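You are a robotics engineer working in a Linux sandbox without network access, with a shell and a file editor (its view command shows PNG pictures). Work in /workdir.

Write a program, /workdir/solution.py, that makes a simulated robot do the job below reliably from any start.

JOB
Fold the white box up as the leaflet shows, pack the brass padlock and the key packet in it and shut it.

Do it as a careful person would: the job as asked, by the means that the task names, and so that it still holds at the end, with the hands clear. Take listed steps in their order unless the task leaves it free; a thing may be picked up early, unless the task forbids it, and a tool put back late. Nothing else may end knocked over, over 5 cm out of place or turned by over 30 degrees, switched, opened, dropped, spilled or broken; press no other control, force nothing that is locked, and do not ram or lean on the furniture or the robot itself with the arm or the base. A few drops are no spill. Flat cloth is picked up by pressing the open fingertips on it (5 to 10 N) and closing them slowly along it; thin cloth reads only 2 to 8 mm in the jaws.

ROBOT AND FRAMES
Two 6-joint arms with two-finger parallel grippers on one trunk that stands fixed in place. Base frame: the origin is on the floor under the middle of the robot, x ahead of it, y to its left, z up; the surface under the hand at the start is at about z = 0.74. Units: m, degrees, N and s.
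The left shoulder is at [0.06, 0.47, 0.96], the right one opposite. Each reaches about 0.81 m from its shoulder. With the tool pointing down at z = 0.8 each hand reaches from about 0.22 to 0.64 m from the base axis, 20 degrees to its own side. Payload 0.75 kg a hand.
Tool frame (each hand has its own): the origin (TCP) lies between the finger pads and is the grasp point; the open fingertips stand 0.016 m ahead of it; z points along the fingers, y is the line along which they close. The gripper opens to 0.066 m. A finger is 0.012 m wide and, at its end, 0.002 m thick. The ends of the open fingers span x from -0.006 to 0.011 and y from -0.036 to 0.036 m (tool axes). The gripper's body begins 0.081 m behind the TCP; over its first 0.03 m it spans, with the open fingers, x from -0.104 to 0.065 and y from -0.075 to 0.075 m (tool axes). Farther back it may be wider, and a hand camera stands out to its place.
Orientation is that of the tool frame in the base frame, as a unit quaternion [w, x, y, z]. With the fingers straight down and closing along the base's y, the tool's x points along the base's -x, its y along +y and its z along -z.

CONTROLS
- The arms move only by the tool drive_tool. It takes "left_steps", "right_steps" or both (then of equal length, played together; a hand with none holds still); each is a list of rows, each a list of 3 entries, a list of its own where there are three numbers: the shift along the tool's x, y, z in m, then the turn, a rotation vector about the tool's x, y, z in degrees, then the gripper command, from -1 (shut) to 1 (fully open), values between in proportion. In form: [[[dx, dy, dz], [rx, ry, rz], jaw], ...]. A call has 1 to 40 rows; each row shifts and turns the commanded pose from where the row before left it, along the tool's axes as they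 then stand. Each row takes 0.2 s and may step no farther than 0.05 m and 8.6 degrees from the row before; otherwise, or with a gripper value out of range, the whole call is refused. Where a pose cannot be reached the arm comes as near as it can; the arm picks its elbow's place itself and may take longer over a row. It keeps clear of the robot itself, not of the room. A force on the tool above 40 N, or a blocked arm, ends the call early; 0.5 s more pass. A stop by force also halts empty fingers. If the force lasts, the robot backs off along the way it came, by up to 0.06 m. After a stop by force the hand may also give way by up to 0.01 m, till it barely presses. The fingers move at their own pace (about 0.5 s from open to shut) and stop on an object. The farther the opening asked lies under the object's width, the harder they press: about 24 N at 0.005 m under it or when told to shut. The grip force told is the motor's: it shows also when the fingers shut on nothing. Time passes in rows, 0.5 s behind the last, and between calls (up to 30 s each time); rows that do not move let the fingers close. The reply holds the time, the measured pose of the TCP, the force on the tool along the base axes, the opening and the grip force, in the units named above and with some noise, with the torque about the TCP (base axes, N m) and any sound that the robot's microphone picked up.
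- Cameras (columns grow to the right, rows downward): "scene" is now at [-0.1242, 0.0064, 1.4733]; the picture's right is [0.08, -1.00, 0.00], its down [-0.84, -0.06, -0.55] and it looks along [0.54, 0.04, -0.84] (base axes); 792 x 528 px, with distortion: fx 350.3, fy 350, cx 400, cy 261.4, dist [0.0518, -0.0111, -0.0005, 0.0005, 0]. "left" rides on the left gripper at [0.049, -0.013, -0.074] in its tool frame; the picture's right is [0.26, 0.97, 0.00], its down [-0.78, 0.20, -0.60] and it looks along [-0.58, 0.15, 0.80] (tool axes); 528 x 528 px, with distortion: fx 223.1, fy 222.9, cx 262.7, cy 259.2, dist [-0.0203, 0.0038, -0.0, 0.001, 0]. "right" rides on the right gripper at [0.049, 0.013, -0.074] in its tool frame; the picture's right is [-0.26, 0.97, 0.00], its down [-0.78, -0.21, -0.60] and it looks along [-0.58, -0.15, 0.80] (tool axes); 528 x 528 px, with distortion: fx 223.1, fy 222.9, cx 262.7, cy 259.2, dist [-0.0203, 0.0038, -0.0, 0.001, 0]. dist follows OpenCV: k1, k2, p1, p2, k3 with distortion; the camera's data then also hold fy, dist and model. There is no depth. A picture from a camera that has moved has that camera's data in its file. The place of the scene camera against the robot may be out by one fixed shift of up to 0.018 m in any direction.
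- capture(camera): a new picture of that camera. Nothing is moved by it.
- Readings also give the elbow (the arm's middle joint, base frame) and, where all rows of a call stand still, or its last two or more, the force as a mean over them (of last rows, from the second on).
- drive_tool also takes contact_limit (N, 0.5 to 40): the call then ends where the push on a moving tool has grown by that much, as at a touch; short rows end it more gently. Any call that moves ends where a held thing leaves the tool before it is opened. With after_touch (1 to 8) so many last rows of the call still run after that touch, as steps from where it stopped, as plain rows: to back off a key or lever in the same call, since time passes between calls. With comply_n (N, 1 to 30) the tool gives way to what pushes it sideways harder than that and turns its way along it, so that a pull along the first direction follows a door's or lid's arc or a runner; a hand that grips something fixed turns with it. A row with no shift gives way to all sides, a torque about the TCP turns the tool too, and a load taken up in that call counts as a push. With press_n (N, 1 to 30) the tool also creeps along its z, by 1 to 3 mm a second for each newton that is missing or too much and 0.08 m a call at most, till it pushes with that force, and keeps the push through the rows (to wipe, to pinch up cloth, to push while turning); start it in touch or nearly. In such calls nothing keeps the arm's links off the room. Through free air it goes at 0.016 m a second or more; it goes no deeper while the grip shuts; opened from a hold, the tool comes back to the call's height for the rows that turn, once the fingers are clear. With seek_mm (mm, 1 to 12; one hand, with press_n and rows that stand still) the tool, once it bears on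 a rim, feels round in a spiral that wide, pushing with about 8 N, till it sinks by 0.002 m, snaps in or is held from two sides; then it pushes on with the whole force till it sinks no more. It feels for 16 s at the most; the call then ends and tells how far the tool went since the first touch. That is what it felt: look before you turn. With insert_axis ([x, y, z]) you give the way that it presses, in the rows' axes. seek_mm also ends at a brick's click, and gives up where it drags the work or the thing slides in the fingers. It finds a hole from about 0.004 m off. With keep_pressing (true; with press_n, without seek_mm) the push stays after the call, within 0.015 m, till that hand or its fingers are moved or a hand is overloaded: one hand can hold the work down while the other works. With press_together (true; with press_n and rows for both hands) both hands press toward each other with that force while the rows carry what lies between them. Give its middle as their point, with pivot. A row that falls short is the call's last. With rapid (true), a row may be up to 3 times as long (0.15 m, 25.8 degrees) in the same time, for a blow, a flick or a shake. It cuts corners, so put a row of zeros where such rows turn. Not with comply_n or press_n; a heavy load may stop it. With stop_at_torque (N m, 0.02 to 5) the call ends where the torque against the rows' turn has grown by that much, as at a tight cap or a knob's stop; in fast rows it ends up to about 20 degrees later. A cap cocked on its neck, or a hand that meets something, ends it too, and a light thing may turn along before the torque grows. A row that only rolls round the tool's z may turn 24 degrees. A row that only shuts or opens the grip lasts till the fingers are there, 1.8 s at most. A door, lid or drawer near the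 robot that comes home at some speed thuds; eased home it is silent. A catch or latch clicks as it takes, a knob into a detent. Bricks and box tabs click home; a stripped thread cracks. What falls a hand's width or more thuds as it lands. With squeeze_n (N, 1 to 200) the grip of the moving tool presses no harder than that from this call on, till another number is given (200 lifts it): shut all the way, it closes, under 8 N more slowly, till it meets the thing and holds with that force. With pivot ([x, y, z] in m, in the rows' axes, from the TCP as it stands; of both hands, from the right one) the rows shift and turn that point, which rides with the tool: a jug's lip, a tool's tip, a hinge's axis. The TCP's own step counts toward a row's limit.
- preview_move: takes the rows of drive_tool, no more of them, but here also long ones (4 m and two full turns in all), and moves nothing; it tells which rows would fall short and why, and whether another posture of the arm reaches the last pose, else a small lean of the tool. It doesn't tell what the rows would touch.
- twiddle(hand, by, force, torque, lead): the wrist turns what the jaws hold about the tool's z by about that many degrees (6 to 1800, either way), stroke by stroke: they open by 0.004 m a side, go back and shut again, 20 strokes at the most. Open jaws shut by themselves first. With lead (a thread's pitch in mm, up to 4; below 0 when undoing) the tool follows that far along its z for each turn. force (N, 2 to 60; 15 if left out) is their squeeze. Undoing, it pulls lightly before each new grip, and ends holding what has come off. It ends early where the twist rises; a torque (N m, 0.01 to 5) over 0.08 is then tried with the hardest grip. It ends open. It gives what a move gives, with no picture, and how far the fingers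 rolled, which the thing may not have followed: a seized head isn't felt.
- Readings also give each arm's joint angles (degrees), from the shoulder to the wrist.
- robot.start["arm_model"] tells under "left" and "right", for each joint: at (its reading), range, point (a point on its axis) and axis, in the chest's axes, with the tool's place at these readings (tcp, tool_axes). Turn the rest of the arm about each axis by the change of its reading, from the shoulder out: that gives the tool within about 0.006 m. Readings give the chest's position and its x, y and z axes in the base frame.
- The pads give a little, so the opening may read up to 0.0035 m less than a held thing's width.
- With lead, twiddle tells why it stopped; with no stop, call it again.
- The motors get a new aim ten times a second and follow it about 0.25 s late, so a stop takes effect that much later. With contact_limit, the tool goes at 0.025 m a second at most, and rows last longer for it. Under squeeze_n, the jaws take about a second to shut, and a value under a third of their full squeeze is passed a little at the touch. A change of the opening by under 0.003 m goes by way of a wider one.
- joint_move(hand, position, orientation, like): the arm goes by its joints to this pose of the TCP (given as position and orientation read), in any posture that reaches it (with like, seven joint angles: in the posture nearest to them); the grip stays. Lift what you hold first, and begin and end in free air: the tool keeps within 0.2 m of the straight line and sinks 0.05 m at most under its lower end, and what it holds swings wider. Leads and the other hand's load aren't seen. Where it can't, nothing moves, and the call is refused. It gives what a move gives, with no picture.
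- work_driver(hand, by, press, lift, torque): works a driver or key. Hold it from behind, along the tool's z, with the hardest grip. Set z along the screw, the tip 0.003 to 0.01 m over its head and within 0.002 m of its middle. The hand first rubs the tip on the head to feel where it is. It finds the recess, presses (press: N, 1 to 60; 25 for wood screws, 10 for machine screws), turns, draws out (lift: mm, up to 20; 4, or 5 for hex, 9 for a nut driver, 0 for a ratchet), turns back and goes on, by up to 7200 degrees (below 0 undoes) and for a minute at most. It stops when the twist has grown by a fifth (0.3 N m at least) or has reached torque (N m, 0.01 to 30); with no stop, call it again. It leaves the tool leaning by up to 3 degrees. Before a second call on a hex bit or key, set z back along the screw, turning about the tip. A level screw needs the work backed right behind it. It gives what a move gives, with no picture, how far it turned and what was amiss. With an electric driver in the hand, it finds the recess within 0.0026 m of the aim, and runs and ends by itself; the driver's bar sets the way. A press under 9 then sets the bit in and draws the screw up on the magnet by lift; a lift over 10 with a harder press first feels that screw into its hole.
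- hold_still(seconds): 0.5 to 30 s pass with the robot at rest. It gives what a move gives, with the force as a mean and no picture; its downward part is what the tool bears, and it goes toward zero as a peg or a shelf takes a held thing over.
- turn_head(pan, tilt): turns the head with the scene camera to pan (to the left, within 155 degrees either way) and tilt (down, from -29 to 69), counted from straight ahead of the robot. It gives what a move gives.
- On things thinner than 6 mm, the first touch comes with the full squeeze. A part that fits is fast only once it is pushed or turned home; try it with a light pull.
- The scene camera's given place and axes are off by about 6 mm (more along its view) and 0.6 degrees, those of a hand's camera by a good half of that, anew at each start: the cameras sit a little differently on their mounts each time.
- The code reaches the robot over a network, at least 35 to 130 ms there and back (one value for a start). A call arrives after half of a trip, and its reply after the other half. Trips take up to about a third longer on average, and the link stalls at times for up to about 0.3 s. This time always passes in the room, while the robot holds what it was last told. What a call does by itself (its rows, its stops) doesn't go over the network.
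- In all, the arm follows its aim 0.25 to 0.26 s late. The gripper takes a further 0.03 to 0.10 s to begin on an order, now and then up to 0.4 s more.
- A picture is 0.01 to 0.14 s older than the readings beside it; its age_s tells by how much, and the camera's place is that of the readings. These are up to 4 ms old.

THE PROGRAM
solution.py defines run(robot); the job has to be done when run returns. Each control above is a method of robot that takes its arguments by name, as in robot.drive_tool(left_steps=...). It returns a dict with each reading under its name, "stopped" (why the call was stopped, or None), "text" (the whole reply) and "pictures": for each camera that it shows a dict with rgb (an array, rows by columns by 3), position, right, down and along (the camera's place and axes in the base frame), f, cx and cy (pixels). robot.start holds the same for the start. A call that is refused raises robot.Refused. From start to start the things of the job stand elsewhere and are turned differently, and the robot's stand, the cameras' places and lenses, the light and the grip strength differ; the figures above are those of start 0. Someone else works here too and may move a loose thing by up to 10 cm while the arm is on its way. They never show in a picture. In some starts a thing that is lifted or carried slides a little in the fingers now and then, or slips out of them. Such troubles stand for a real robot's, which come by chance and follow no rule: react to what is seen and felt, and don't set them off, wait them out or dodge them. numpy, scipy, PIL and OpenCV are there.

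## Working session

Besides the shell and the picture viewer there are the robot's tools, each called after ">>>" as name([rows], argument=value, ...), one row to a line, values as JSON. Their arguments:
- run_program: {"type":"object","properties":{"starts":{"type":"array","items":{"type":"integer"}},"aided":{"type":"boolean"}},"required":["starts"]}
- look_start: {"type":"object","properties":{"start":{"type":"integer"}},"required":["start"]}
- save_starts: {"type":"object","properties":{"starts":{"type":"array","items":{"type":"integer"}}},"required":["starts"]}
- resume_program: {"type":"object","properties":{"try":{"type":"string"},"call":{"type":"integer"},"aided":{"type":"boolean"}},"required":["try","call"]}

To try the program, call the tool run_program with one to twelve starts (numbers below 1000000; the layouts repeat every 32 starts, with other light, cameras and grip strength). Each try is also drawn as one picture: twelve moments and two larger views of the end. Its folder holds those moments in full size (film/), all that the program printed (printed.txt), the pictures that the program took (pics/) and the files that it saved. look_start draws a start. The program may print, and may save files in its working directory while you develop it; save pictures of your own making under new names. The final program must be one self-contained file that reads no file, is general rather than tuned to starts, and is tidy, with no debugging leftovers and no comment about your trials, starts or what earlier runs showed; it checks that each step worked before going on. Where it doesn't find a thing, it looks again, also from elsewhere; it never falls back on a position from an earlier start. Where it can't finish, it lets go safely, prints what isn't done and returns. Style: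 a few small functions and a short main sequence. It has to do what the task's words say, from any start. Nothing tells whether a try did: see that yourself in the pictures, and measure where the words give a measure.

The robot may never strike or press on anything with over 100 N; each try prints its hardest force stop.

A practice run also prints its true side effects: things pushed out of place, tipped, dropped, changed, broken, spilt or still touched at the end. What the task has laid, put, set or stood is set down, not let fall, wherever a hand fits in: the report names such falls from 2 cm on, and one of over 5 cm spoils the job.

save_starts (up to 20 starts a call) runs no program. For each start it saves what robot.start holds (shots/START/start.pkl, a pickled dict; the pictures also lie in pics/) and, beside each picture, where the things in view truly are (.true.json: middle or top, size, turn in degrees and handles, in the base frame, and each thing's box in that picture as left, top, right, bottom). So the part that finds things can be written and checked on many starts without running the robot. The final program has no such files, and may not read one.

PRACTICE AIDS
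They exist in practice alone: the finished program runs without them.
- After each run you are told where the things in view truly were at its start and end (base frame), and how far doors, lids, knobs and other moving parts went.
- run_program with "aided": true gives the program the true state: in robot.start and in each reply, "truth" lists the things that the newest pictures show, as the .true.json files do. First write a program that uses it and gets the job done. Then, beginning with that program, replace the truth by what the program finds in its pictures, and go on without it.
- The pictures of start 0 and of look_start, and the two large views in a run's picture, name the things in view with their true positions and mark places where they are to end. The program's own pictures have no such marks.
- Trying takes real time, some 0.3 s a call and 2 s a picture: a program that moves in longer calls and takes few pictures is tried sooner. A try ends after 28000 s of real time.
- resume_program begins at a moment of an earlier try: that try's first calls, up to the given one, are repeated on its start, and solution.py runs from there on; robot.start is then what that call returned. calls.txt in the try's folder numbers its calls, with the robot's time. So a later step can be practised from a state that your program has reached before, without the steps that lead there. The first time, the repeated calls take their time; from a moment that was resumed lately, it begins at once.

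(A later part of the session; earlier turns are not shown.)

```bash
cd /workdir && cat dev/ops.py
```

```text
# ---------------------------------------------------------------- moving about

def easiest(arm, options, way=lambda option: option, rims=None, others=None, upright=0.3):
    """The option whose way (a list of poses) strains the arm least and, where that is little, leans and turns least."""
    def cost(option):
        poses = way(option)
        return (max(strain(arm, poses[::max(1, len(poses) // 4)] + poses[-1:], rims, others), 0.5)
                + upright * np.arccos(min(1, -poses[0].R[2, 2])) + np.linalg.norm(turn_between(arm.pose.R, poses[0].R)) / 3000)
    best = min(options, key=cost)
    PLAN.append('%s%.2f' % (arm.name[0], strain(arm, way(best), rims, others)) + ('' if strain.parts.max() < 0.9 else str(strain.parts.round(1))))  #dbg
    return best


def travel(*moves, clear=0.1):
    """Take each (arm, pose) there through free air. A hand that has to turn does so on its own side."""
    plans = {}
    for arm, goal in moves:
        arm.load = np.zeros(3)
        here, there = (pose.shifted(Z * max(0, TABLE + clear - pose.tip[2]), push=(0, 0, 0)) for pose in (arm.pose, goal))
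        turns = np.linalg.norm(turn_between(here.R, there.R)) > 30
        away, back = (pose.shifted(turns * (arm.outward * np.clip(0.14 - pose.tip @ arm.outward, 0, 0.1)
                                            + X * (np.clip(pose.tip[0], 0.33, 0.41) - pose.tip[0]))) for pose in (here, there))
        plans[arm] = arm.line([here, away], step=0.035) + arm.swing(back) + arm.line([there], step=0.035)
    drive(plans)
    for arm, _ in moves:
        if arm.adrift or np.linalg.norm(arm.measured().tip - arm.pose.tip) > 0.006:
            log('  rehome', arm.adrift, state(arm))  #dbg
            arm.home(arm.pose)
    if any(np.linalg.norm(arm.pose.tip - goal.tip) > 0.001 for arm, goal in moves):
        drive({arm: arm.line([goal], step=0.025) for arm, goal in moves})


def regain(arms):
    """After a stop: let go, take both hands out of the work and fix where they are told to be."""
    for _ in range(3):
        with contextlib.suppress(Trouble):
            drive({arm: arm.back_off() for arm in arms}, squeeze_n=200)
            break
    for arm in arms:
        with contextlib.suppress(Trouble):
            arm.read(arm.robot.hold_still(seconds=0.5))
            arm.home(arm.measured().but(push=(0, 0, 0), bite=0))


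def leaning(lean, toward, jaws):
    """Tool axes with the fingers down, the hand leaning toward a bearing, and the jaws closing along another."""
    return rot(rot(Z, toward) @ Y, lean) @ frame(-Z, rot(Z, jaws) @ X)


def from_shoulder(arm, place, leans):
    """Tool axes for a hand that leans toward its shoulder, or a little aside of it."""
    to = SHOULDER[arm.name] - place
    return [leaning(lean, toward, toward + jaws) for lean in leans
            for toward in atand(to[1], to[0]) + np.array([-40, -20, 0, 20, 40]) for jaws in (0, 90, 180, 270)]


def drag(arm, box, goal):
    """Press the fingertips on the middle of the blank and draw it toward the goal. It follows most of the way."""
    by = goal.centre - box.centre
    by *= min(1.2, 0.12 / np.linalg.norm(by))
    place = box(0, 50, 3) - by * 0.15
    here, there = easiest(arm, ([Pose(place + by * t, R, 0.03) for t in (0, 1)] for R in from_shoulder(arm, place, (15, 30, 45))), rims=box.rims())
    travel((arm, here.shifted(Z * 0.012)), (arm.other, aside(arm.other)))
    arm.go(here, here.but(push=-7 * Z), there.but(push=2.5 * unit(by) - 7 * Z), there, there.shifted(Z * 0.02), step=0.01)


def wall_grip(box, side, along, flip, lean):
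    """A pose with the open jaws round a standing side."""
    out = box.x * side
    return Pose(box(87 * side, along, 28), rot(out, lean) @ frame(-Z, out * flip), 0.046)


def gripped(pose):
    return pose.but(gap=CARD, bite=0.01)


def slide(arms, box, goal):
    """Take a standing side and slide the box to the goal."""
    ways = [[wall_grip(b, side, along, flip, lean) for b in (box, goal)] for side in box.standing()
            for along in (-30, 0, 30) for flip in (1, -1) for lean in range(-40, 41, 10)]
    rims = np.vstack([box.rims(), goal.rims()])
    arm, (here, there) = min(((arm, easiest(arm, ways, rims=rims)) for arm in arms), key=lambda pair: strain(*pair, rims))
    travel((arm, here), (arm.other, aside(arm.other)))
    arm.go(*[gripped(here)] * 3, gripped(there), step=0.012, turn=3, squeeze_n=200)
    arm.go(there, there, there.shifted(Z * 0.06))


def aside(arm):
    """The hand as it stands, but out of the other's way."""
    return arm.pose.shifted(arm.outward * max(0, 0.27 - arm.pose.tip @ arm.outward))


# ---------------------------------------------------------------- folding

def hold_down(arm, places, rims, way):
    """Pin the card with the shut fingertips on one of these places, while the other hand comes to the start of its way."""
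    pose = easiest(arm, (Pose(place, R) for place in places for R in from_shoulder(arm, place, (25, 35, 45))),
                   lambda pose: [pose], rims, way[::3] + way[-1:], 0.1)
    travel((arm, pose.shifted(Z * 0.012)), (arm.other, way[0]))
    arm.go(pose, pose.but(push=-18 * Z), step=0.006)


def braced(arm, poses, step=0.01, most=22):
    """One hand goes through these poses while the other, which pins the card, leans against its push."""
    plans = {arm: [], arm.other: []}
    down = min(most, 28 - np.linalg.norm(arm.other.force) - arm.other.pose.push[2])
    for pose in poses:
        plans[arm] += arm.line([pose], step)
        pin = arm.other.pose.but(push=[*pose.push[:2] * -0.5, -down])
        plans[arm.other] += arm.other.line([pin] * (len(plans[arm]) - len(plans[arm.other])))
    drive(plans)


class Across:
    """Poses with the jaws across a crease. Places are in mm and pushes in N, as (outward, upward) from the crease."""

    def __init__(self, place, out, flip, lean):
        self.place, self.out, self.flip, self.plane = place, out, flip, np.column_stack([out, Z])
        self.axis, self.R = np.cross(out, Z), rot(out, lean) @ frame(-Z, -out * flip)

    def __call__(self, tip, roll=-6, push=(0, 0), gap=66):
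        """The pose of the outer fingertip."""
        return Pose(self.place + self.plane @ tip * MM, rot(self.axis, roll) @ self.R, gap * MM, -self.flip, 0, self.plane @ push)

    def inner(self, tip, roll=-42, push=(0, 0), gap=0):
        """The pose of the inner fingertip."""
        return self(tip, roll, push, gap).but(finger=self.flip)

    def moved(self, by):
        other = copy.copy(self)
        other.place = self.place + by
        return other

    def tip(self, arm):
        return (arm.measured().tip - self.place) @ self.plane / MM

    def nudge(self, length, force):
        """Down on the table beside a flap, and against its edge."""
        return [self((length + 10, 14)), self((length + 10, -1.5)), self((length + 9, -1.5), push=(0, -4)),
                self((length, -1.5), push=(-4, -4)), self((length, -1.5), push=(-force, -4))]

    def sweep(self, lengths, width, angles, force=7):
        """The finger's pad lifts a flap by its edge, slips under it and takes it over with its tip.

        Of a double crease the outer one gives way while the pad overhangs, and the inner one after that."""
        poses = []
        for a in angles:
            roll = np.interp(a, (32, 46, 76, 86), (-6, 12, 12, -10)) if len(lengths) > 1 else -6
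            slipped, link = np.interp(a, (35, 80), (0, 11)), np.interp(a, (0, 32, 82, 180), (0, 16, 16, 114))
            edge = sum(lengths[:-1]) * heading(link) + lengths[-1] * heading(a) + 1.5 * heading(a - 90)
            bending = width * np.interp(a / len(lengths), (0, 13, 150), (0, 0.95, 1.2)) / (sum(lengths) - slipped)
            push = bending * heading(a + 90) - np.interp(a, (45, 80), (force, 1)) * heading(a)
            poses.append(self(edge - slipped * heading(max(a, 90 + roll)), roll, push))
        return poses


def acrosses(places, out, leans=range(-40, 41, 10)):
    return [Across(place, out, flip, lean) for place in places for flip in (1, -1) for lean in leans]


def beside(at, pin):
    """The same way across a crease, nearly in line with the pin."""
    return at.moved(at.axis * 0.85 * ((pin - at.place) @ at.axis))


def start_flap(arm, at, lengths, width, first):
    """A slow stroke, aimed at the pin, leaves a flat flap's edge a little off the table, so that the next gets a sure hold."""
    length = sum(lengths)
    for force in (13, 15, 16):
        aimed = beside(at, arm.other.pose.tip)
        braced(arm, aimed.nudge(length, force))
        off = at.out * np.clip(aimed.tip(arm)[0] + 1 - length, -8, 5) * MM
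        at, aimed = at.moved(off), aimed.moved(off)
        braced(arm, aimed.sweep(lengths, width, np.arange(2, first + 0.1, len(lengths)), force))
        BRIEF.append('off %.0f 1st(%.0f %s)' % (off @ at.out / MM, np.linalg.norm(aimed.tip(arm)) - length, moved()))  #dbg
        braced(arm, aimed.sweep(lengths, width, [first], 2) + aimed.nudge(length, 0)[:1] + at.nudge(length, width / 18)
               + at.sweep(lengths, width, np.linspace(6, first + 6, 6), width / 18))
        BRIEF.append('2nd(%.0f %s)' % (np.linalg.norm(at.tip(arm)) - length, moved()))  #dbg
        if np.linalg.norm(at.tip(arm)) > length - 9:
            return at
        braced(arm, at.sweep(lengths, width, [first], 0))
    raise Trouble('a flap would not lift')


def crease(arm, box, bend, places, out, lengths, width, top, pins, extra=0, seconds=4):
    """While the other hand pins the blank, fold a flap far over from its present bend, so that it springs back to upright."""
    def way(at):
        down = at.nudge(sum(lengths), 0)[:2]
        return beside(at, pins[0]).nudge(sum(lengths), 0)[:2] + down + at.sweep(lengths, width, np.linspace(20, top, 5))
    first = 12 + 13 * len(lengths)
    at = easiest(arm, acrosses(places, out), way, box.rims(), [Pose(pins[0], leaning(40, 90 * arm.other.outward[1], 0))])
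    hold_down(arm.other, pins, box.rims(), way(at) + [way(at)[-1].shifted(-out * 0.03)])
    if bend < 25:
        at = start_flap(arm, at, lengths, width, first)
    poses = at.sweep(lengths, width, np.arange(top, first + 9 if bend < 25 else 10, -8)[::-1])
    braced(arm, poses)
    BRIEF.append('%s %s' % (moved(), at.tip(arm).round()))  #dbg
    for push in np.arange(5, extra + 1, 3):
        if np.linalg.norm(arm.force) < 32 and atand(*at.tip(arm)[::-1]) < top + 2:
            arm.go(poses[-1].but(push=poses[-1].push - Z * push))
    for _ in range(2 * (top > 150)):
        arm.stiffen()
        arm.go(poses[-1])
    arm.robot.hold_still(seconds=seconds)
    arm.load = np.zeros(3)
    BRIEF.append('held %s %s F%s' % (moved(), at.tip(arm).round(), arm.force.round()))  #dbg
    back = [pose.but(push=(0, 0, 0)) for pose in at.sweep(lengths, width, top * np.array([0.92, 0.8, 0.7, 0.58]))]
    braced(arm, back + [back[-1].shifted(out * 0.015 + Z * 0.02)], 0.02)


def raise_side(arms, box, side):
    """The right hand does this, unless the side's edge points well to the left."""
    arm = arms[int(box.x[1] * side < 0.25)]
    own = np.sign(box.y @ arm.outward)
    crease(arm, box, box.bends['side', side], [box(86.5 * side, y * own, 1.5) for y in (35, 50)], box.x * side, [53], 137, 148,
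           [box(-20 * side, -y * own, 3) for y in (15, 25)], 23, 10)


def crease_wing(arm, box, side):
    crease(arm, box, box.bends['wing', side], [box(82 * side, 224, 1.5)], box.x * side, [44.6], 119, 160,
           [box(-25 * side, y, 3) for y in (178, 184)])


def crease_flap(arm, box):
    """The flap is left short of square, so that it presses on the front wall and keeps the lid shut."""
    crease(arm, box, box.bends['flap'], [box(0, 257.5, 1.5)], box.y, [44.1], 155, 112, [box(0, y, 3) for y in (150, 160)], 0, 1)


def fold_ear(arm, box, side, end):
    """While the other hand holds the side, one finger takes its ear round, and the jaws pinch it."""
    def way(flip, lean):
        R = rot(box.x, -lean * end) @ frame(-Z, -box.x * side * flip)
        return [Pose(box((86.5 - u) * side, (68.3 + v) * end, 36), R, g * MM, flip) for u, v, g in (
            (-36 - 20 * splayed, 30, 0), (-8, 36, 0), (14, 36, 24), (32, 22, 52), (38, 0, 52), (36, -18, 52), (25 + gap / 2, -32, 52), (gap - 1.5, -32, gap))]
    gap, splayed = 17.5 if box.bends['ear', side, end] < 70 else 15, box.bends['ear', side, end] < -28
    grips = [wall_grip(box, side, -12 * end, flip, lean * end * side) for flip in (1, -1) for lean in (25, 30, 35, 40)]
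    poses = easiest(arm, (way(flip, lean) for flip in (1, -1) for lean in (20, 25, 30, 35)), others=grips[2:3])
    grip = easiest(arm.other, grips, lambda grip: [grip], others=poses)
    travel((arm.other, grip), (arm, poses[0]))
    arm.other.go(*[gripped(grip)] * 3, squeeze_n=200)
    arm.go(*poses[1:-1], step=0.012)
    arm.go(poses[-1])
    arm.robot.hold_still(seconds=3)
    show('pinched', arm)  #dbg
    arm.go(*poses[-2:-6:-1], step=0.015)
    arm.other.go(grip, grip)


def sliding(arm, poses):
    """A braced move in which card slides between the jaws, so that it goes on where it is taken for a lost hold."""
    for way in (poses, poses[-1:], poses[-1:]):
        with contextlib.suppress(Slipped):
            return braced(arm, way, 0.01, 16)


def rolling(at, bend):
    """From this bend on, a finger stands the front wall up and lays the inner wall over the ears, between the jaws."""
    if bend < 20:
        poses = [at.inner((128, 14)), at.inner((122, 3)), at.inner((104, 3), push=(-3, 0))]
        poses += [at.inner(far * heading(a), -42, 1.8 * heading(a + 90) - pull * heading(a), gap) for a, far, pull, gap in (
            (15, 102, 3, 0), (30, 98, 2, 0), (50, 94, 1, 0), (70, 91, 0, 0), (88, 89, 0, 20), (106, 88, 0, 44))]
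        poses += [at.inner((0, 53) + far * heading(a), roll, 4 * heading(a + 90), gap) for a, far, roll, gap in ((135, 40, -38, 56), (152, 43, -30, 52))]
    elif bend <= 80:
        poses = [at(far * heading(bend - 14), -45) for far in (80, 42)]
        poses += [at(44 * heading(a), -45, 4 * heading(a + 90)) for a in np.linspace(bend, 88, 4)] + [at((1.5, 45), -32, (-5, -2), 56)]
    else:
        return [at((u, z), 0, gap=gap) for u, z, gap in ((8, 70, 50), (8, 50, 50), (4, 32, 45))]
    return poses + [at((1.5, z), roll, push, gap) for z, roll, push, gap in ((44, -22, (-5, -2), 47), (42, -11, (-4, -3), 43), (39, -3, (-3, -4), 43))]


def tucking(at):
    """The inner fingertip follows the inner wall's end down as the jaws shut; higher up, the pad would catch that edge."""
    return [at((1.5, z), 0, (-3, -push), gap).about(0).but(bite=bite * MM) for z, gap, push, bite in (
        (28, 43, 6, 0), (19, 38, 7, 0), (11, 33, 7, 0), (11, 33, 7, 0), (11, 33, 7, 0), (11, 22, 4, 4), (11, 10, 2, 10))]


def seat_tabs(arm, box):
    """The jaws, which squeeze the inner wall against the ears, slide its tabs down into the slots. The fingertips then press its top."""
    tight = arm.pose.but(push=(0, 0, 0))
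    with contextlib.suppress(Slipped):
        arm.go(*[tight.shifted(-Z * 0.003, push=-push * Z) for push in (10, 16, 20, 24) for _ in range(4)])
    show('slid', arm, ['F', 'T', 'I'])  #dbg
    free, top = tight.but(gap=0.024, bite=0), tight.but(tip=box(0, -66.5, 58), gap=0, bite=0)
    arm.go(free.but(push=-6 * Z), free, free.shifted(Z * 0.06), top.shifted(Z * 0.012), top.shifted(Z * 0.012))
    show('free', arm, ['F', 'T', 'I'])  #dbg
    arm.go(*[top.but(push=-push * Z) for push in (0, 8, 15, 22) for _ in range(3)], top, top.shifted(Z * 0.02))
    show('pressed', arm, ['F', 'T', 'I'])  #dbg


def roll_front(arm, box):
    """Stand the front wall up and lock it, from wherever it has got to, while the other hand pins the floor."""
    bend, pins = box.bends['front'], [box(0, y, 3) for y in (35, 50)]
    at = easiest(arm, acrosses([box(0, -71.6, 1.5)], -box.y, (-10, 0, 10)), lambda at: rolling(at, bend))
    poses = rolling(at, bend) + tucking(at)
    if bend < 20:
        crease(arm, box, 0, [box(0, -124.7, 1.5)], -box.y, [6.8, 51.1], 170, 64, pins, 0, 0.5)
        travel((arm, poses[0]))
    else:
        hold_down(arm.other, pins, box.rims(), poses)
    show('creased', arm)  #dbg
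    braced(arm, poses[:-11], 0.01, 16)
    show('over', arm)  #dbg
    if SEEN.pop('fail', 0): raise Trouble('on purpose')  #dbg
    sliding(arm, poses[-11:] + poses[-1:] * 4)
    show('tight', arm, ['F', 'T', 'I'])  #dbg
    if arm.opening > 0.014:
        raise Trouble('the inner wall did not go down')
    seat_tabs(arm, box)


def lifting(at, start):
    """The shut fingers come in under the lid's end, which stands at this angle, and take it up with the back wall."""
    poses = [at.inner(186 * heading(start) + (u, -14)) for u in (50, 0)]
    poses += [at.inner(186 * heading(a) - (4, 14), push=heading(a + 90)) for a in np.linspace(start + 3, 62, 6)]
    return poses + [at.inner(far * heading(a), push=1.4 * heading(a + 90)) for a, far in ((76, 158), (92, 148))]


def raise_lid(arm, box):
    """A first stroke on the flap leaves the lid's end off the table, and a second stands the back wall up."""
    def first(at):
        poses = [at.inner((232, 14)), at.inner((222, 4))]
        poses += [at.inner(190.5 * heading(a), push=heading(a + 90) - pull * heading(a)) for a, pull in ((1.2, 4), (6, 4), (15, 3), (24, 2), (33, 2), (42, 2))]
        return poses + [at.inner(far * heading(a)) for a, far in ((30, 193), (18, 200), (8, 225))]

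    def way(at):
        return first(at) * int(box.lid_slope() < 8) + lifting(at, max(5.5, box.lid_slope() - 6))
    at = easiest(arm, acrosses([box(0, 71.6, 1.5)], box.y, (-20, -10, 0, 10, 20)), way)
    hold_down(arm.other, [box(0, y, 3) for y in (0, 10)], np.vstack([box.rims(), box.bent({'back': 85, 'lid': 15}).rims()]), way(at))
    braced(arm, way(at)[1:], 0.015, 16)
    show('up', arm)  #dbg
    arm.robot.hold_still(seconds=2)
    braced(arm, [pose.but(push=(0, 0, 0)) for pose in lifting(at, 30)[-2::-1]], 0.025, 16)


def closing(at, box):
    """One finger brings the lid over; the other then backs the back wall while the hand rolls the lid down."""
    def on_lid(back, lid, far, gap):
        return at.inner(52.8 * heading(back) + far * heading(back + lid), -42, 190 / far * heading(back + lid + 90), gap)
    back, lid = box.bends['back'], box.bends['lid']
    if box.lid_slope() < 60:
        poses, back, lid = lifting(at, box.lid_slope() - 8), 90, 2
    else:
        poses = [on_lid(back, lid - off, 90, 0).but(push=(0, 0, 0)) for off in (25, 0)]
    poses += [on_lid(np.interp(t, (0, 0.65), (back, 90)), lid + (56 - lid) * t, far, gap)
              for t, far, gap in ((0.33, 75, 20), (0.65, 60, 55), (0.85, 55, 66), (1, 54, 66))]
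    return poses + [at((1.5, 37), roll, push, 64) for roll, push in ((-41, (-2, -2)), (-35, (-4, -8)), (-28, (-4, -11)), (-23, (-2, -5)))]


def pushing(at):
    """The shut fingers hold the front wall down, and then come in over it against the flap."""
    return [at.inner((-5, 66), -52), at.inner((-5, 54), -52), at.inner((-5, 54), -52, (0, -16)), at.inner((45, 66), -52)] + [
        at.inner((u, 61), -26, (-push, 0)) for u, push in ((45, 0), (12, 3), (0, 4), (-11, 4))]


def shut_lid(arm, box):
    """One hand brings the lid over and backs the box, while the other pushes the flap in behind the front wall."""
    front = arm.other
    *over, backed, lower, tucked, down = easiest(arm, (closing(at, box) for at in acrosses([box(0, 71.6, 1.5)], box.y, (-20, -10, 0, 10))))
    above, touch, hold, clear, *push = easiest(front, map(pushing, acrosses([box(0, -71.6, 1.5)], -box.y, (-20, -10, 0, 10, 20))), others=[backed, down])
    travel((arm, over[0]), (front, above))
    front.go(touch, hold, step=0.006)
    arm.go(*over[1:], step=0.015, turn=3)
    show('over', arm)  #dbg
    arm.go(backed, turn=3)
    show('backed', arm)  #dbg
    front.go(touch, above, clear, *push[:2], step=0.01)
    drive({arm: arm.line([backed.but(push=backed.push - 2 * box.y)]), front: front.line(push[2:], 0.005)})
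    show('pushed', front)  #dbg
    arm.go(lower, tucked, tucked, turn=2)
    for _ in range(3):
        show('tucked', arm)  #dbg
        if arm.measured().tip[2] - tucked.tip[2] > 0.002:
            arm.stiffen(most=8)
            arm.go(tucked, tucked)
    front.go(push[1].but(push=(0, 0, 0)), clear, step=0.008)
    show('away', arm)  #dbg
    arm.load = np.zeros(3)
    arm.go(down, turn=2)
    show('down', arm)  #dbg
    press_lid(front, box, 0)
    arm.go(*(down.shifted(Z * up + box.y * out, push=(0, 0, 0)) for up, out in ((0.01, 0.008), (0.07, 0.02))))


def press_lid(arm, box, deeper):
    """The shut fingertips press the lid's end down level with the front wall, or so many mm deeper, and let the creases settle."""
    pose = easiest(arm, (at.inner((-24, 53 - deeper), -22) for at in acrosses([box(0, -71.6, 1.5)], -box.y, (-10, 0, 10))), lambda pose: [pose])
    travel((arm, pose.shifted(Z * 0.035)))
    arm.go(pose, *[pose.but(push=-3 * Z)] * 2, step=0.006)
    arm.robot.hold_still(seconds=5)
    show('pressed', arm)  #dbg
    arm.go(pose.shifted(Z * 0.005), pose.shifted(Z * 0.06), step=0.008)


# ---------------------------------------------------------------- carrying

def grasp(place, yaw, lean, tilt):
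    """A pose with the open jaws round a thing, closing along a bearing."""
    jaw = rot(Z, yaw) @ X
    return Pose(place + Z * (0.004 + 0.03 * abs(sind(tilt))), rot(np.cross(Z, jaw), tilt) @ rot(jaw, lean) @ frame(-Z, jaw), OPEN)


def plan_carry(arm, place, yaw, goal, goal_yaws, rims):
    """Where to take hold of a thing and where to let go. It is taken squarely where that is in reach."""
    for skews, tilts in (((0,), (0,)), ((-15, 0, 15), (-10, 0, 10))):
        way = easiest(arm, ([grasp(place, yaw + flip + skew, lean, tilt), grasp(goal, goal_yaw, lean, tilt)] for skew in skews for tilt in tilts
                            for flip in (0, 180) for lean in range(-45, 46, 9) for goal_yaw in goal_yaws), rims=rims)
        if strain(arm, way, rims) < 0.9:
            break
    return way


def rake(arm, place):
    """Draw a thing that is too far for the jaws toward the shoulder, with the fingertips behind it."""
    to = (SHOULDER[arm.name] - place) * (1, 1, 0)
    bearing, pull = atand(to[1], to[0]), min(0.13, np.linalg.norm(to) - 0.57)
    here, there = easiest(arm, ([Pose(place + unit(to) * far + Z * 0.008, leaning(each, bearing, bearing + jaws), 0.024)
                                 for far, each in ((-0.034, lean), (pull, 18))] for lean in (30, 35, 40, 45, 50, 54) for jaws in (90, 270)))
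    travel((arm, there.shifted(Z * 0.05)))
    arm.go(here.shifted(Z * 0.04), here, there, there.shifted(Z * 0.03 - unit(to) * 0.008), step=0.012)


def carry(arm, here, there, high):
    """Take hold of a thing, carry it so high over the table, and set it down."""
    def holding(pose):
        return pose.but(gap=0.04, bite=0.04)
    arm.go(here, *[holding(here)] * 3, squeeze_n=200)
    log('  grip', state(arm))  #dbg
    if not 0.027 < arm.opening < 0.05:
        raise Trouble('the jaws did not get the thing')
    arm.go(*(holding(pose.shifted(Z * high)) for pose in (here, there)), holding(there))
    free = there.but(gap=arm.opening + 0.014)
    arm.go(free, free, free.shifted(Z * 0.07))
```

```bash
cd /workdir && cat dev/eyes.py && cat dev/bench.py
```

```text
# ---------------------------------------------------------------- seeing

WOOD = np.array([0.72, 0.563, 0.4])     # the table's colour, as a share of the card's white
WEIGHT = {'white': 3, 'brass': 7, 'label': 5, 'blue': 5}     # how much each colour counts in finding a thing
CELL = 2 * MM


def grid(low, high, z=TABLE + CARD, cell=CELL):
    x, y = np.meshgrid(np.arange(low[0], high[0], cell), np.arange(low[1], high[1], cell), indexing='ij')
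    return np.stack([x, y, np.full_like(x, z)], -1)


def sample(image, pixels, outside=0.0):
    return map_coordinates(image, [pixels[..., 1], pixels[..., 0]], order=1, cval=outside)


class View:
    """A picture, sorted into colours, and the place of its camera."""

    def __init__(self, picture):
        self.lens, self.place = picture, np.array(picture['position'])
        self.axes = np.column_stack([picture[k] for k in ('right', 'down', 'along')])
        rgb = gaussian_filter(picture['rgb'] + 3.0, (0.7, 0.7, 0))
        pixels = self.project(grid((0.25, -0.45), (0.65, 0.3), cell=0.005)).reshape(-1, 2)
        seen = np.stack([sample(rgb[..., i], pixels, 1) for i in range(3)], -1)
        wood = (np.abs(np.diff(np.log(seen / WOOD))) < 0.17).all(1) & (seen[:, 0] > 60)
        rgb *= WOOD / np.median(seen[wood], 0) if wood.sum() > 40 else 1 / 200
        red, yellow = np.moveaxis(-np.diff(np.log(rgb)), 2, 0)
        light = rgb.max(2)
        blue = (red + yellow < -0.3) & (rgb[..., 2] > 0.2)
        robot = cv2.morphologyEx(np.uint8((light < 0.36) & ~blue & (red + yellow < 0.4)), cv2.MORPH_OPEN, np.ones((4, 4)))
        self.shade, self.hidden = rgb[..., 2], np.float32(cv2.dilate(robot, np.ones((9, 9))))
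        self.colours = {'white': (np.abs(red + yellow) < 0.28) & (light > 0.4), 'brass': (yellow > 0.5) & (light > 0.3),
                        'label': np.clip((rgb[..., 2] - 0.45) / 0.25, 0, 1) * (np.abs(red + yellow) < 0.35),
                        'blue': np.clip((0.7 - rgb[..., 0]) / 0.25, 0, 1) * np.clip((0.3 - red - yellow) / 0.35, 0, 1),
                        'wood': (np.abs(red - 0.245) < 0.08) & (np.abs(yellow - 0.34) < 0.12) & (light > 0.4)}

    def moved(self, place, axes):
        other = copy.copy(self)
        other.place, other.axes = place, axes
        return other

    def nudged(self, by):
        """The view from a camera that is shifted (mm) and turned (degrees)."""
        return self.moved(self.place + by[:3] * MM, spin(by[3:]) @ self.axes)

    def project(self, points):
        v, lens = (points - self.place) @ self.axes, self.lens
        x, y = (np.clip(v[..., i] / np.maximum(v[..., 2], 0.001), -1.8, 1.8) for i in (0, 1))
        k1, k2, p1, p2, k3 = lens['dist']
        r = x * x + y * y
        bulge = 1 + k1 * r + k2 * r ** 2 + k3 * r ** 3
        return np.stack([lens['f'] * (x * bulge + 2 * p1 * x * y + p2 * (r + 2 * x * x)) + lens['cx'],
                         lens['fy'] * (y * bulge + 2 * p2 * x * y + p1 * (r + 2 * y * y)) + lens['cy']], -1)

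    def colour(self, name, points, unknown=0.0):
        pixels = self.project(points)
        return np.float32(np.where(sample(self.hidden, pixels, 1) > 0, unknown, sample(np.float32(self.colours[name]), pixels)))

    def search(self, shape, around, span, yaws):
        """The best score (1 at most), place and yaw of a shape on the table. shape(place, yaw) gives convex solids by colour."""
        around = np.array([around[0], around[1], TABLE])
        half = max(np.linalg.norm(solid - around, axis=1).max() for solids in shape(around, 0).values() for solid in solids)
        cells, level, rim, unknown = (int((half + 0.06) / CELL), CARD, 21, 0.5) if half > 0.1 else (int((1.5 * half + 0.012) / CELL), 17 * MM, 9, 0)
        points = grid(around[:2] - span - cells * CELL, around[:2] + span + cells * CELL, TABLE + level)
        maps = {name: self.colour(name, points, unknown) * WEIGHT[name] for name in shape(around, 0)}
        best = -1, around, 0
        for yaw in yaws:
            score, covered = 0, 0
            for name, solids in shape(around, yaw).items():
                mask = np.zeros((2 * cells + 1,) * 2, np.uint8)
                for solid in solids:
                    feet = self.place + (solid - self.place) * (self.place[2] - TABLE - level) / np.maximum(self.place[2] - solid[:, 2:], 0.01)
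                    cv2.fillConvexPoly(mask, cv2.convexHull(np.int32(((feet - around)[:, 1::-1] / CELL + cells) * 16)), 1, shift=4)
                mask, covered = mask & ~np.uint8(covered), mask | covered
                ring = cv2.dilate(mask, np.ones((rim, rim))) - mask
                score += cv2.matchTemplate(maps[name], np.float32(mask / max(1, mask.sum()) - ring / max(1, ring.sum())), cv2.TM_CCORR)
            i, j = np.unravel_index(score.argmax(), score.shape)
            best = max(best, (score[i, j] / sum(map(WEIGHT.get, maps)), points[i + cells, j + cells] - Z * level, yaw), key=lambda found: found[0])
        return best

    def steps(self, box, reach):
        """For the box's edges in view: which they are, their pixels, the way out across them, and how the light drops along it."""
        faces, chosen = box.edges(self.place)
        points, outs, alongs = (part[chosen] for part in box.outlines(faces))
        pixels = self.project(points)
        across = (self.project(points + alongs * 0.1 * MM) - pixels)[:, ::-1] * (1, -1)
        across *= np.sign(((self.project(points + outs * 0.1 * MM) - pixels) * across).sum(1))[:, None] / (np.linalg.norm(across, axis=1)[:, None] + 1e-9)
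        clear = sample(self.hidden, pixels, 1) + sample(self.hidden, pixels + 4 * across, 1) + sample(self.hidden, pixels - 4 * across, 1) == 0
        pixels, across = pixels[clear], across[clear]
        line = pixels[:, None] + np.arange(-reach, reach + 0.1, 0.25)[:, None] * across[:, None]
        inside, outside = (sample(self.shade, line + by * across[:, None]) for by in (-0.7, 0.7))
        drop = (inside - outside) / (inside.max(1, keepdims=True) + 0.1)
        return faces, np.flatnonzero(chosen)[clear], line, across, drop * (sample(self.hidden, line, 1) == 0)

    def support(self, box):
        """For each of the box's edge points in view, how well the picture bears it out, from 0 to 1."""
        _, which, _, _, drop = self.steps(box, 1)
        return which, np.clip(drop.max(1, initial=0) / 0.14, 0, 1)


def fit(scene, spread, reaches):
    """scene(x) gives a box and views of it. Find the x, of about this spread, that lays its edges on those in the pictures."""
    x, spread = np.zeros(len(spread)), np.array(spread, float)
    for reach in reaches:
        box, views = scene(x)
        found = []
        for view in views:
            faces, which, line, across, drop = view.steps(box, reach)
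            best = (drop * np.hanning(line.shape[1] * 2 + 1)[line.shape[1] // 2 + 1:][:line.shape[1]]).argmax(1)
            best = np.arange(len(best)), best
            good = drop[best] > 0.05
            found.append((faces, which[good], line[best][good], across[good]))

        def misses(x):
            box, views = scene(x)
            return np.concatenate([((view.project(box.outlines(faces)[0][which]) - edge) * across).sum(1)
                                   for view, (faces, which, edge, across) in zip(views, found)])
        miss, step = misses(x), np.zeros(len(x))
        slopes = np.column_stack([(misses(x + change) - miss) * 100 for change in np.diag(spread) / 100])
        for _ in range(5):
            weighted = slopes.T / (1 + ((miss + slopes @ step) / max(0.6, reach / 4)) ** 2)
            step = -np.linalg.solve(weighted @ slopes + np.eye(len(x)), weighted @ miss + x / spread)
        x = x + step * spread
    return x


class Fingers:
    """The outline of the open fingers in tool axes, which a picture is fitted to in the way of a box's."""

    def __init__(self, gap):
        rows = []
        for s in (1, -1):
            back, front = np.array([-1.2, gap * 500, 16.1]), np.array([8.9, gap * 500 + 0.2, 16.5])
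            for a, b, inward in ((back + (-8.8, 2.3, -25), back, X), (back, front, -Z), (front, front + (4.3, 7.6, -20), -Y)):
                rows += [np.array([(a + (b - a) * t) * MM, inward, unit(b - a)]) * (1, s, 1) for t in np.linspace(0.15, 0.85, 10)]
        self.parts = np.moveaxis(rows, 1, 0)

    def edges(self, eye):
        return 0, np.full(len(self.parts[0]), True)

    def outlines(self, faces):
        return self.parts


def block(place, yaw, xs, ys, zs):
    return place + np.array(list(itertools.product(xs, ys, zs))) @ rot(Z, yaw).T * MM


def padlock(place, yaw):
    return {'brass': [block(place, yaw, (-20, 20), (-16, 16), (0, 17))], 'white': [block(place, yaw, (-14, 14), (20, 46), (6, 11))]}


def packet(place, yaw):
    return {'label': [block(place, yaw, (-17, 17), (-29, 29), (17,))], 'blue': [block(place, yaw, (-22, 22), (-35, 35), (0, 17))]}


def card(bends):
    return lambda place, yaw: {'white': Box(place, yaw, bends).panels()}


def find_blank(view):
    """The flat blank anywhere on the table, and the share of its edges that the picture bears out."""
    found = []
    for turn in (0, 180):
        _, place, yaw = view.search(card({}), (0.43, -0.08), np.array([0.2, 0.28]), range(turn - 90, turn + 90, 4))
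        box = Box(place, yaw)
        x = fit(lambda x: (box.moved(x), [view.nudged(x[3:])]), (20, 20, 3, 1, 1, 15, 0.7, 0.7, 0.1), (8, 6, 4, 3, 2))
        found.append((view.nudged(x[3:]).support(box.moved(x))[1].mean(), box.moved(x)))
    return max(found, key=lambda pair: pair[0])


def agreement(box, views, unknown=()):
    """How much of the box's edges the views bear out, leaving out the unknown panels."""
    counts = np.array([name not in unknown for name in PANELS])[EDGE_PANEL]
    return sum((support - 0.3) @ counts[which] for which, support in (view.support(box) for view in views))


def settle(box, views, reaches, loose):
    """The box with its place and bends fitted to the views. The loose bends may change much."""
    def scene(x):
        return box.moved(x).bent({name: box.bends[name] + by for name, by in zip(names, x[3:])}), views
    names = list(PANELS)[1:]
    return scene(fit(scene, [10, 10, 3] + [4 if name in loose else 0.5 for name in names], reaches))[0]


def follow(box, views, loose):
    """The box as the views show it, given about how it was, and the share of its edges that they bear out."""
    def score(each, unknown=()):
        return agreement(each, views, unknown) - sum(abs(each.bends[name] - box.bends[name]) for name in loose) / 15
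    boxes = [settle(box, views, (16, 10, 6, 4), ())]
    for i, name in enumerate(loose):
        peaks = []
        for each in boxes:
            row = [each.bent({name: bend}) for bend in range(-75 if 'ear' in name else -6, 118, 3)]
            scores = np.array([score(bent, loose[i + 1:]) for bent in row])
            peaks += [(scores[k], row[k]) for k in np.flatnonzero(scores == maximum_filter1d(scores, 7))]
        boxes = [each for _, each in sorted(peaks, key=lambda peak: -peak[0])[:2]]
    best = max((settle(each, views, (4, 3, 2), loose) for each in boxes), key=score)
    return np.concatenate([view.support(best)[1] for view in views]).mean(), best


class Room:
    """The table's edges, and points on the leaflet that leans behind the blank."""

    def __init__(self, view, box):
        points = grid((0.15, -0.8), (0.85, 0.6), TABLE, 0.005)
        wood, white = (view.colour(name, points) > 0.5 for name in ('wood', 'white'))
        xs, ys = points[:, 0, 0], points[0, :, 1]
        self.near = xs[np.argmax(wood[:, ys > -0.6].mean(1) > 0.2)] + 0.005
        self.right, self.left = ys[np.flatnonzero(wood[(xs > self.near) & (xs < self.near + 0.35)].mean(0) > 0.3)[[0, -1]]]
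        flat = (points - box.centre) @ box.R / MM
        blank = (np.abs(flat[..., 0]) < 150) & (np.abs(flat[..., 1] - 58) < 255)
        behind = (xs > self.near + 0.22)[:, None] & (ys < self.left - 0.05) & (ys > self.right + 0.1)
        leaflet = cv2.morphologyEx(np.uint8(white & ~blank & behind), cv2.MORPH_OPEN, np.ones((5, 5)))
        _, labels, stats, _ = cv2.connectedComponentsWithStats(cv2.dilate(leaflet, np.ones((5, 5))))
        leaflet &= labels == np.argmax([0, *stats[1:, cv2.CC_STAT_AREA]])
        feet = points[leaflet.argmax(0), np.arange(len(ys))][leaflet.any(0)] if leaflet.any() else np.array([[0.85, 0, TABLE]])
        self.far = np.percentile(feet[:, 0], 10)
        feet = feet[feet[:, 0] < self.far + 0.1]
        self.leaflet = np.vstack([feet[::3] + (0.35 * high, 0, high) for high in np.arange(0, 0.27, 0.02)])


# ---------------------------------------------------------------- finding out where the hands truly are

ERRORS = np.array([1.5, 0.5, 0.5, 3, 3, 2, 0.4, 0.4, 0.4, 0.5, 0.5, 0.5, 20, 20, 1.5])     # how large an arm's errors may be


def survey(arm, box, room, count=10):
    """Poses, as unlike as may be, from which the hand's camera looks at the flat blank."""
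    def roomy(q):
        return q[4] > 28 and abs(q[5]) < 145
    poses = []
    for y, far, lean, toward, jaws in itertools.product((-160, -50, 60, 170), (0.24, 0.32, 0.4), (15, 30, 45), range(0, 360, 45), range(0, 360, 30)):
        R = leaning(lean, toward, jaws)
        pose = Pose(box(0, y) - R @ (arm.mount[1][:, 2] * far + arm.mount[0] - Z * 0.016), R, OPEN)
        if 0.08 < pose.tip[2] - TABLE < 0.2 and 0.3 < pose.tip[0] < room.far - 0.12 and strain(arm, [pose]) < 0.8 and roomy(arm.joints(pose)):
            poses.append(pose)
    if len(poses) < count:
        raise Trouble(f'the {arm.name} hand cannot come near the blank')
    joints = np.array([arm.joints(pose) for pose in poses]) * (2, 2, 2, 1, 1, 0.5)
    chosen = [int(np.argmax([pose.tip[2] - pose.R[2, 2] for pose in poses]))]
    while len(chosen) < count:
        chosen.append(int(cdist(joints, joints[chosen]).min(1).argmax()))
    order = chosen[:1]
    while len(order) < count:
        order.append(min(set(chosen) - set(order), key=lambda i: np.linalg.norm(joints[i] - joints[order[-1]])))
    return [poses[i] for i in order]


def find_mount(arm, views):
    """Where the camera sits on the hand, from the fingers that all its pictures show."""
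    mean = views[0].moved(*arm.mount)
    mean.shade, mean.hidden = np.mean([view.shade for view in views], 0), 0 * mean.hidden
    fingers = Fingers(OPEN)
    shift = fit(lambda x: (fingers, [mean.nudged(np.r_[x, 0, 0, 0])]), (5, 5, 5), (22, 16, 12, 8, 5, 3, 3))
    return arm.mount[0] + shift * MM, arm.mount[1]


def locate(view, box, starts):
    """The view moved to where it truly was taken from, or None."""
    for start in starts:
        x = fit(lambda x: (box, [view.nudged(x + start)]), (15, 15, 10, 4, 4, 4), (30, 20, 14, 9, 6, 4, 2, 2))
        support = view.nudged(x + start).support(box)[1]
        if len(support) > 60 and support.mean() > 0.75:
            return view.nudged(x + start)


def calibrate(arm, box, shots):
    """Fit the arm's errors to pictures of the flat blank, each with the joints' readings. Tells how many fitted."""
    def misses(errors):
        cameras = [(arm.camera(q, errors), view) for q, view in located]
        return np.concatenate([np.r_[(p - view.place) / MM, 3 * turn_between(A, view.axes)] for (p, A), view in cameras] + [errors / ERRORS])
    arm.mount = find_mount(arm, [view for _, view in shots])
    starts = [np.r_[0, 0, 0, a, b, 0] for a, b in itertools.product((0, -6, 6), repeat=2)]
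    for _ in range(2):
        located = []
        for q, view in shots:
            view = locate(view.moved(*arm.camera(q)), box, starts)
            if view:
                located.append((q, view))
                arm.errors = least_squares(misses, arm.errors, loss='soft_l1').x
    NOTE.append((len(located), np.linalg.norm(misses(arm.errors)[:-15].reshape(-1, 6), axis=1).round(1)))  #dbg
    return np.sum(np.linalg.norm(misses(arm.errors)[:-15].reshape(-1, 6), axis=1) < 4)


def parked(arm):
    return Pose([0.3, 0.48 * arm.outward[1], 0.98], frame(-Z, rot(Z, -15 * arm.outward[1]) @ Y), OPEN)


class Bench:
    """The robot, and what it has seen of the table and the box."""

    def __init__(self, robot):
        self.robot, self.arms = robot, (Arm(robot, 'left'), Arm(robot, 'right'))
        self.arms[0].other, self.arms[1].other = self.arms[::-1]

    def picture(self, camera):
        return View(self.robot.capture(camera=camera)['pictures'][camera])

    def overview(self):
        return self.picture('scene').moved(*self.head)

    def close_view(self, arm):
        return self.picture(arm.name).moved(*arm.camera(arm.read_q))

    def take_in(self, view):
        """Note the room round the flat blank, and which hand is at the blank's front and which at its lid."""
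        self.room = Room(view, self.box)
        self.front_arm, self.lid_arm = self.arms if self.box.y[1] < 0 else self.arms[::-1]
        self.aside = min(0.28, self.room.left - 0.03) if self.front_arm.name == 'left' else min(0.32, -self.room.right - 0.03)
        for arm in self.arms:
            arm.leaflet = self.room.leaflet

    def find_flat(self):
        for pan, tilt in ((0, 55), (-20, 50), (20, 50), (0, 42)):
            self.robot.turn_head(pan=pan, tilt=tilt)
            view = self.picture('scene')
            support, self.box = find_blank(view)
            if support > 0.75:
                return view
        raise Trouble('the flat blank is not to be seen')

    def take_survey(self, arm):
        shots = []
        for pose in survey(arm, self.box, self.room):
            if self.attempt(travel, (arm, pose), clear=0.13):
                shots.append((arm.read_q, self.picture(arm.name)))
        travel((arm, parked(arm)), clear=0.13)
        return shots

    def get_ready(self):
        """Find the blank, and learn from it how far the arms' readings and the cameras are out."""
        for arm in self.arms:
            arm.home(parked(arm))
        for _ in range(3):
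            self.take_in(self.find_flat())
            shots = [self.take_survey(arm) for arm in self.arms]
            view = self.picture('scene')
            if find_blank(view)[1].distance(self.box) < 0.003 and all(calibrate(arm, self.box, own) >= 6 for arm, own in zip(self.arms, shots)):
                break
        else:
            raise Trouble('the hands could not be located by their cameras')
        shift = np.mean([arm.errors[12:14] for arm in self.arms], 0)
        for arm in self.arms:
            arm.errors[12:14] -= shift
            arm.pose = arm.measured().but(gap=OPEN)
        self.box, view = self.box.moved([*-shift, 0]), view.nudged(np.r_[-shift, 0, 0, 0, 0])
        view = view.nudged(fit(lambda x: (self.box, [view.nudged(x)]), (15, 15, 15, 0.7, 0.7, 0.7), (6, 4, 3, 2, 2)))
        self.head = view.place, view.axes
        self.take_in(view)

    def attempt(self, move, *args, **options):
        """Whether a move went through. Where it did not, the hands are taken clear."""
        try:
            move(*args, **options)
            return True
        except Trouble as why:
            log('  TROUBLE', move.__name__, str(why)[:90], where(), moved())  #dbg
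            regain(self.arms)
            return False

    def viewing(self, arm, box):
        """A pose from which the hand's camera looks at the box, or at its lid while that is being worked on."""
        at = box(0, 120 * (box.bends['front'] > 80 and box.lid_slope() < 15))
        off = 0.3 if arm is self.lid_arm and box.lid_slope() >= 15 else 0.1
        place = np.clip(at[0] + 0.02, 0.33, min(0.44, self.room.far - 0.12)) * X + max(at @ arm.outward + off, -0.02) * arm.outward
        return Pose(place + Z * (TABLE + 0.16), leaning(30, 90 * arm.outward[1], 90 - 90 * arm.outward[1]), OPEN)

    def look(self, guess=None, loose=()):
        """See where the box is and how it is bent. The loose bends may be quite other than guessed."""
        guess = guess or self.box
        for farther in (0, 0.05, 0.15):
            self.attempt(travel, *((arm, self.viewing(arm, guess).shifted(arm.outward * farther)) for arm in self.arms))
            self.views = [self.overview()] + [self.close_view(arm) for arm in self.arms]
            support, box = follow(guess, self.views, loose)
            if support < 0.72 or box.distance(guess) > 0.02:
                _, place, yaw = self.views[0].search(card(box.bends), guess.centre, 0.16, guess.yaw + np.arange(-45, 46, 3))
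                support, box = max((support, box), follow(Box(place, yaw, guess.bends), self.views, loose), key=lambda found: found[0])
            looked(self, support, box)  #dbg
            if support > 0.6:
                self.box = box
                return
            loose = list(PANELS)[1:]
        raise Trouble('the box cannot be made out')

    def look_over(self):
        """See from afar where the flat blank is."""
        self.box = find_blank(self.overview())[1]

    def bring(self, low, high, left):
        """Get the box between these distances ahead and so far to the left and, once a side stands, square to the robot."""
        for _ in range(7):
            box = self.box
            yaw = 180 * round(box.yaw / 180) if box.standing() else box.yaw
            goal = Box((np.clip(box.centre[0], low + 0.008, high - 0.008), left), yaw, box.bends)
            if low <= box.centre[0] <= high and abs(box.yaw - yaw) < 4 and abs(box.centre[1] - goal.centre[1]) < (0.015 if box.standing() else 0.03):
                return
            if box.standing():
                self.look(goal if self.attempt(slide, self.arms, box, goal) else box)
            else:
                self.attempt(drag, self.arms[int(box(0, 50)[1] < 0)], box, goal)
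                self.look(box.moved([*(goal.centre - box.centre)[:2] / MM * 0.7, 0]))
        raise Trouble('the box would not slide to its place')

    def holds(self, thing):
        """Whether the last look showed this thing in the box, where the walls may hide part of it."""
        scores = [view.search(thing, self.box.centre, 0.055, self.box.yaw + np.arange(0, 360, 15))[0] for view in self.views]
        log('  holds', thing.__name__, np.round(scores, 2).tolist())  #dbg
        return max(scores) > 0.28

    def find(self, thing):
        """The place and the turn of a thing on the table."""
        room = self.room
        for spot in (None, *itertools.product((0.33, 0.45), (0.3, 0.1, -0.1, -0.3))):
            if spot:
                arm = self.arms[spot[1] < 0]
                self.attempt(travel, (arm, parked(arm).but(tip=[*spot, 0.96])), (arm.other, parked(arm.other)), clear=0.2)
            view = self.close_view(arm) if spot else self.overview()
            score, place, yaw = view.search(thing, (room.near + 0.22, (room.left + room.right) / 2),
                                            np.array([0.26, (room.left - room.right) / 2 + 0.03]), range(0, 360, 10))
            found(thing, score, place, yaw)  #dbg
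            if score > 0.4:
                return place, yaw
        raise Trouble(f'the {thing.__name__} is not to be seen')
```

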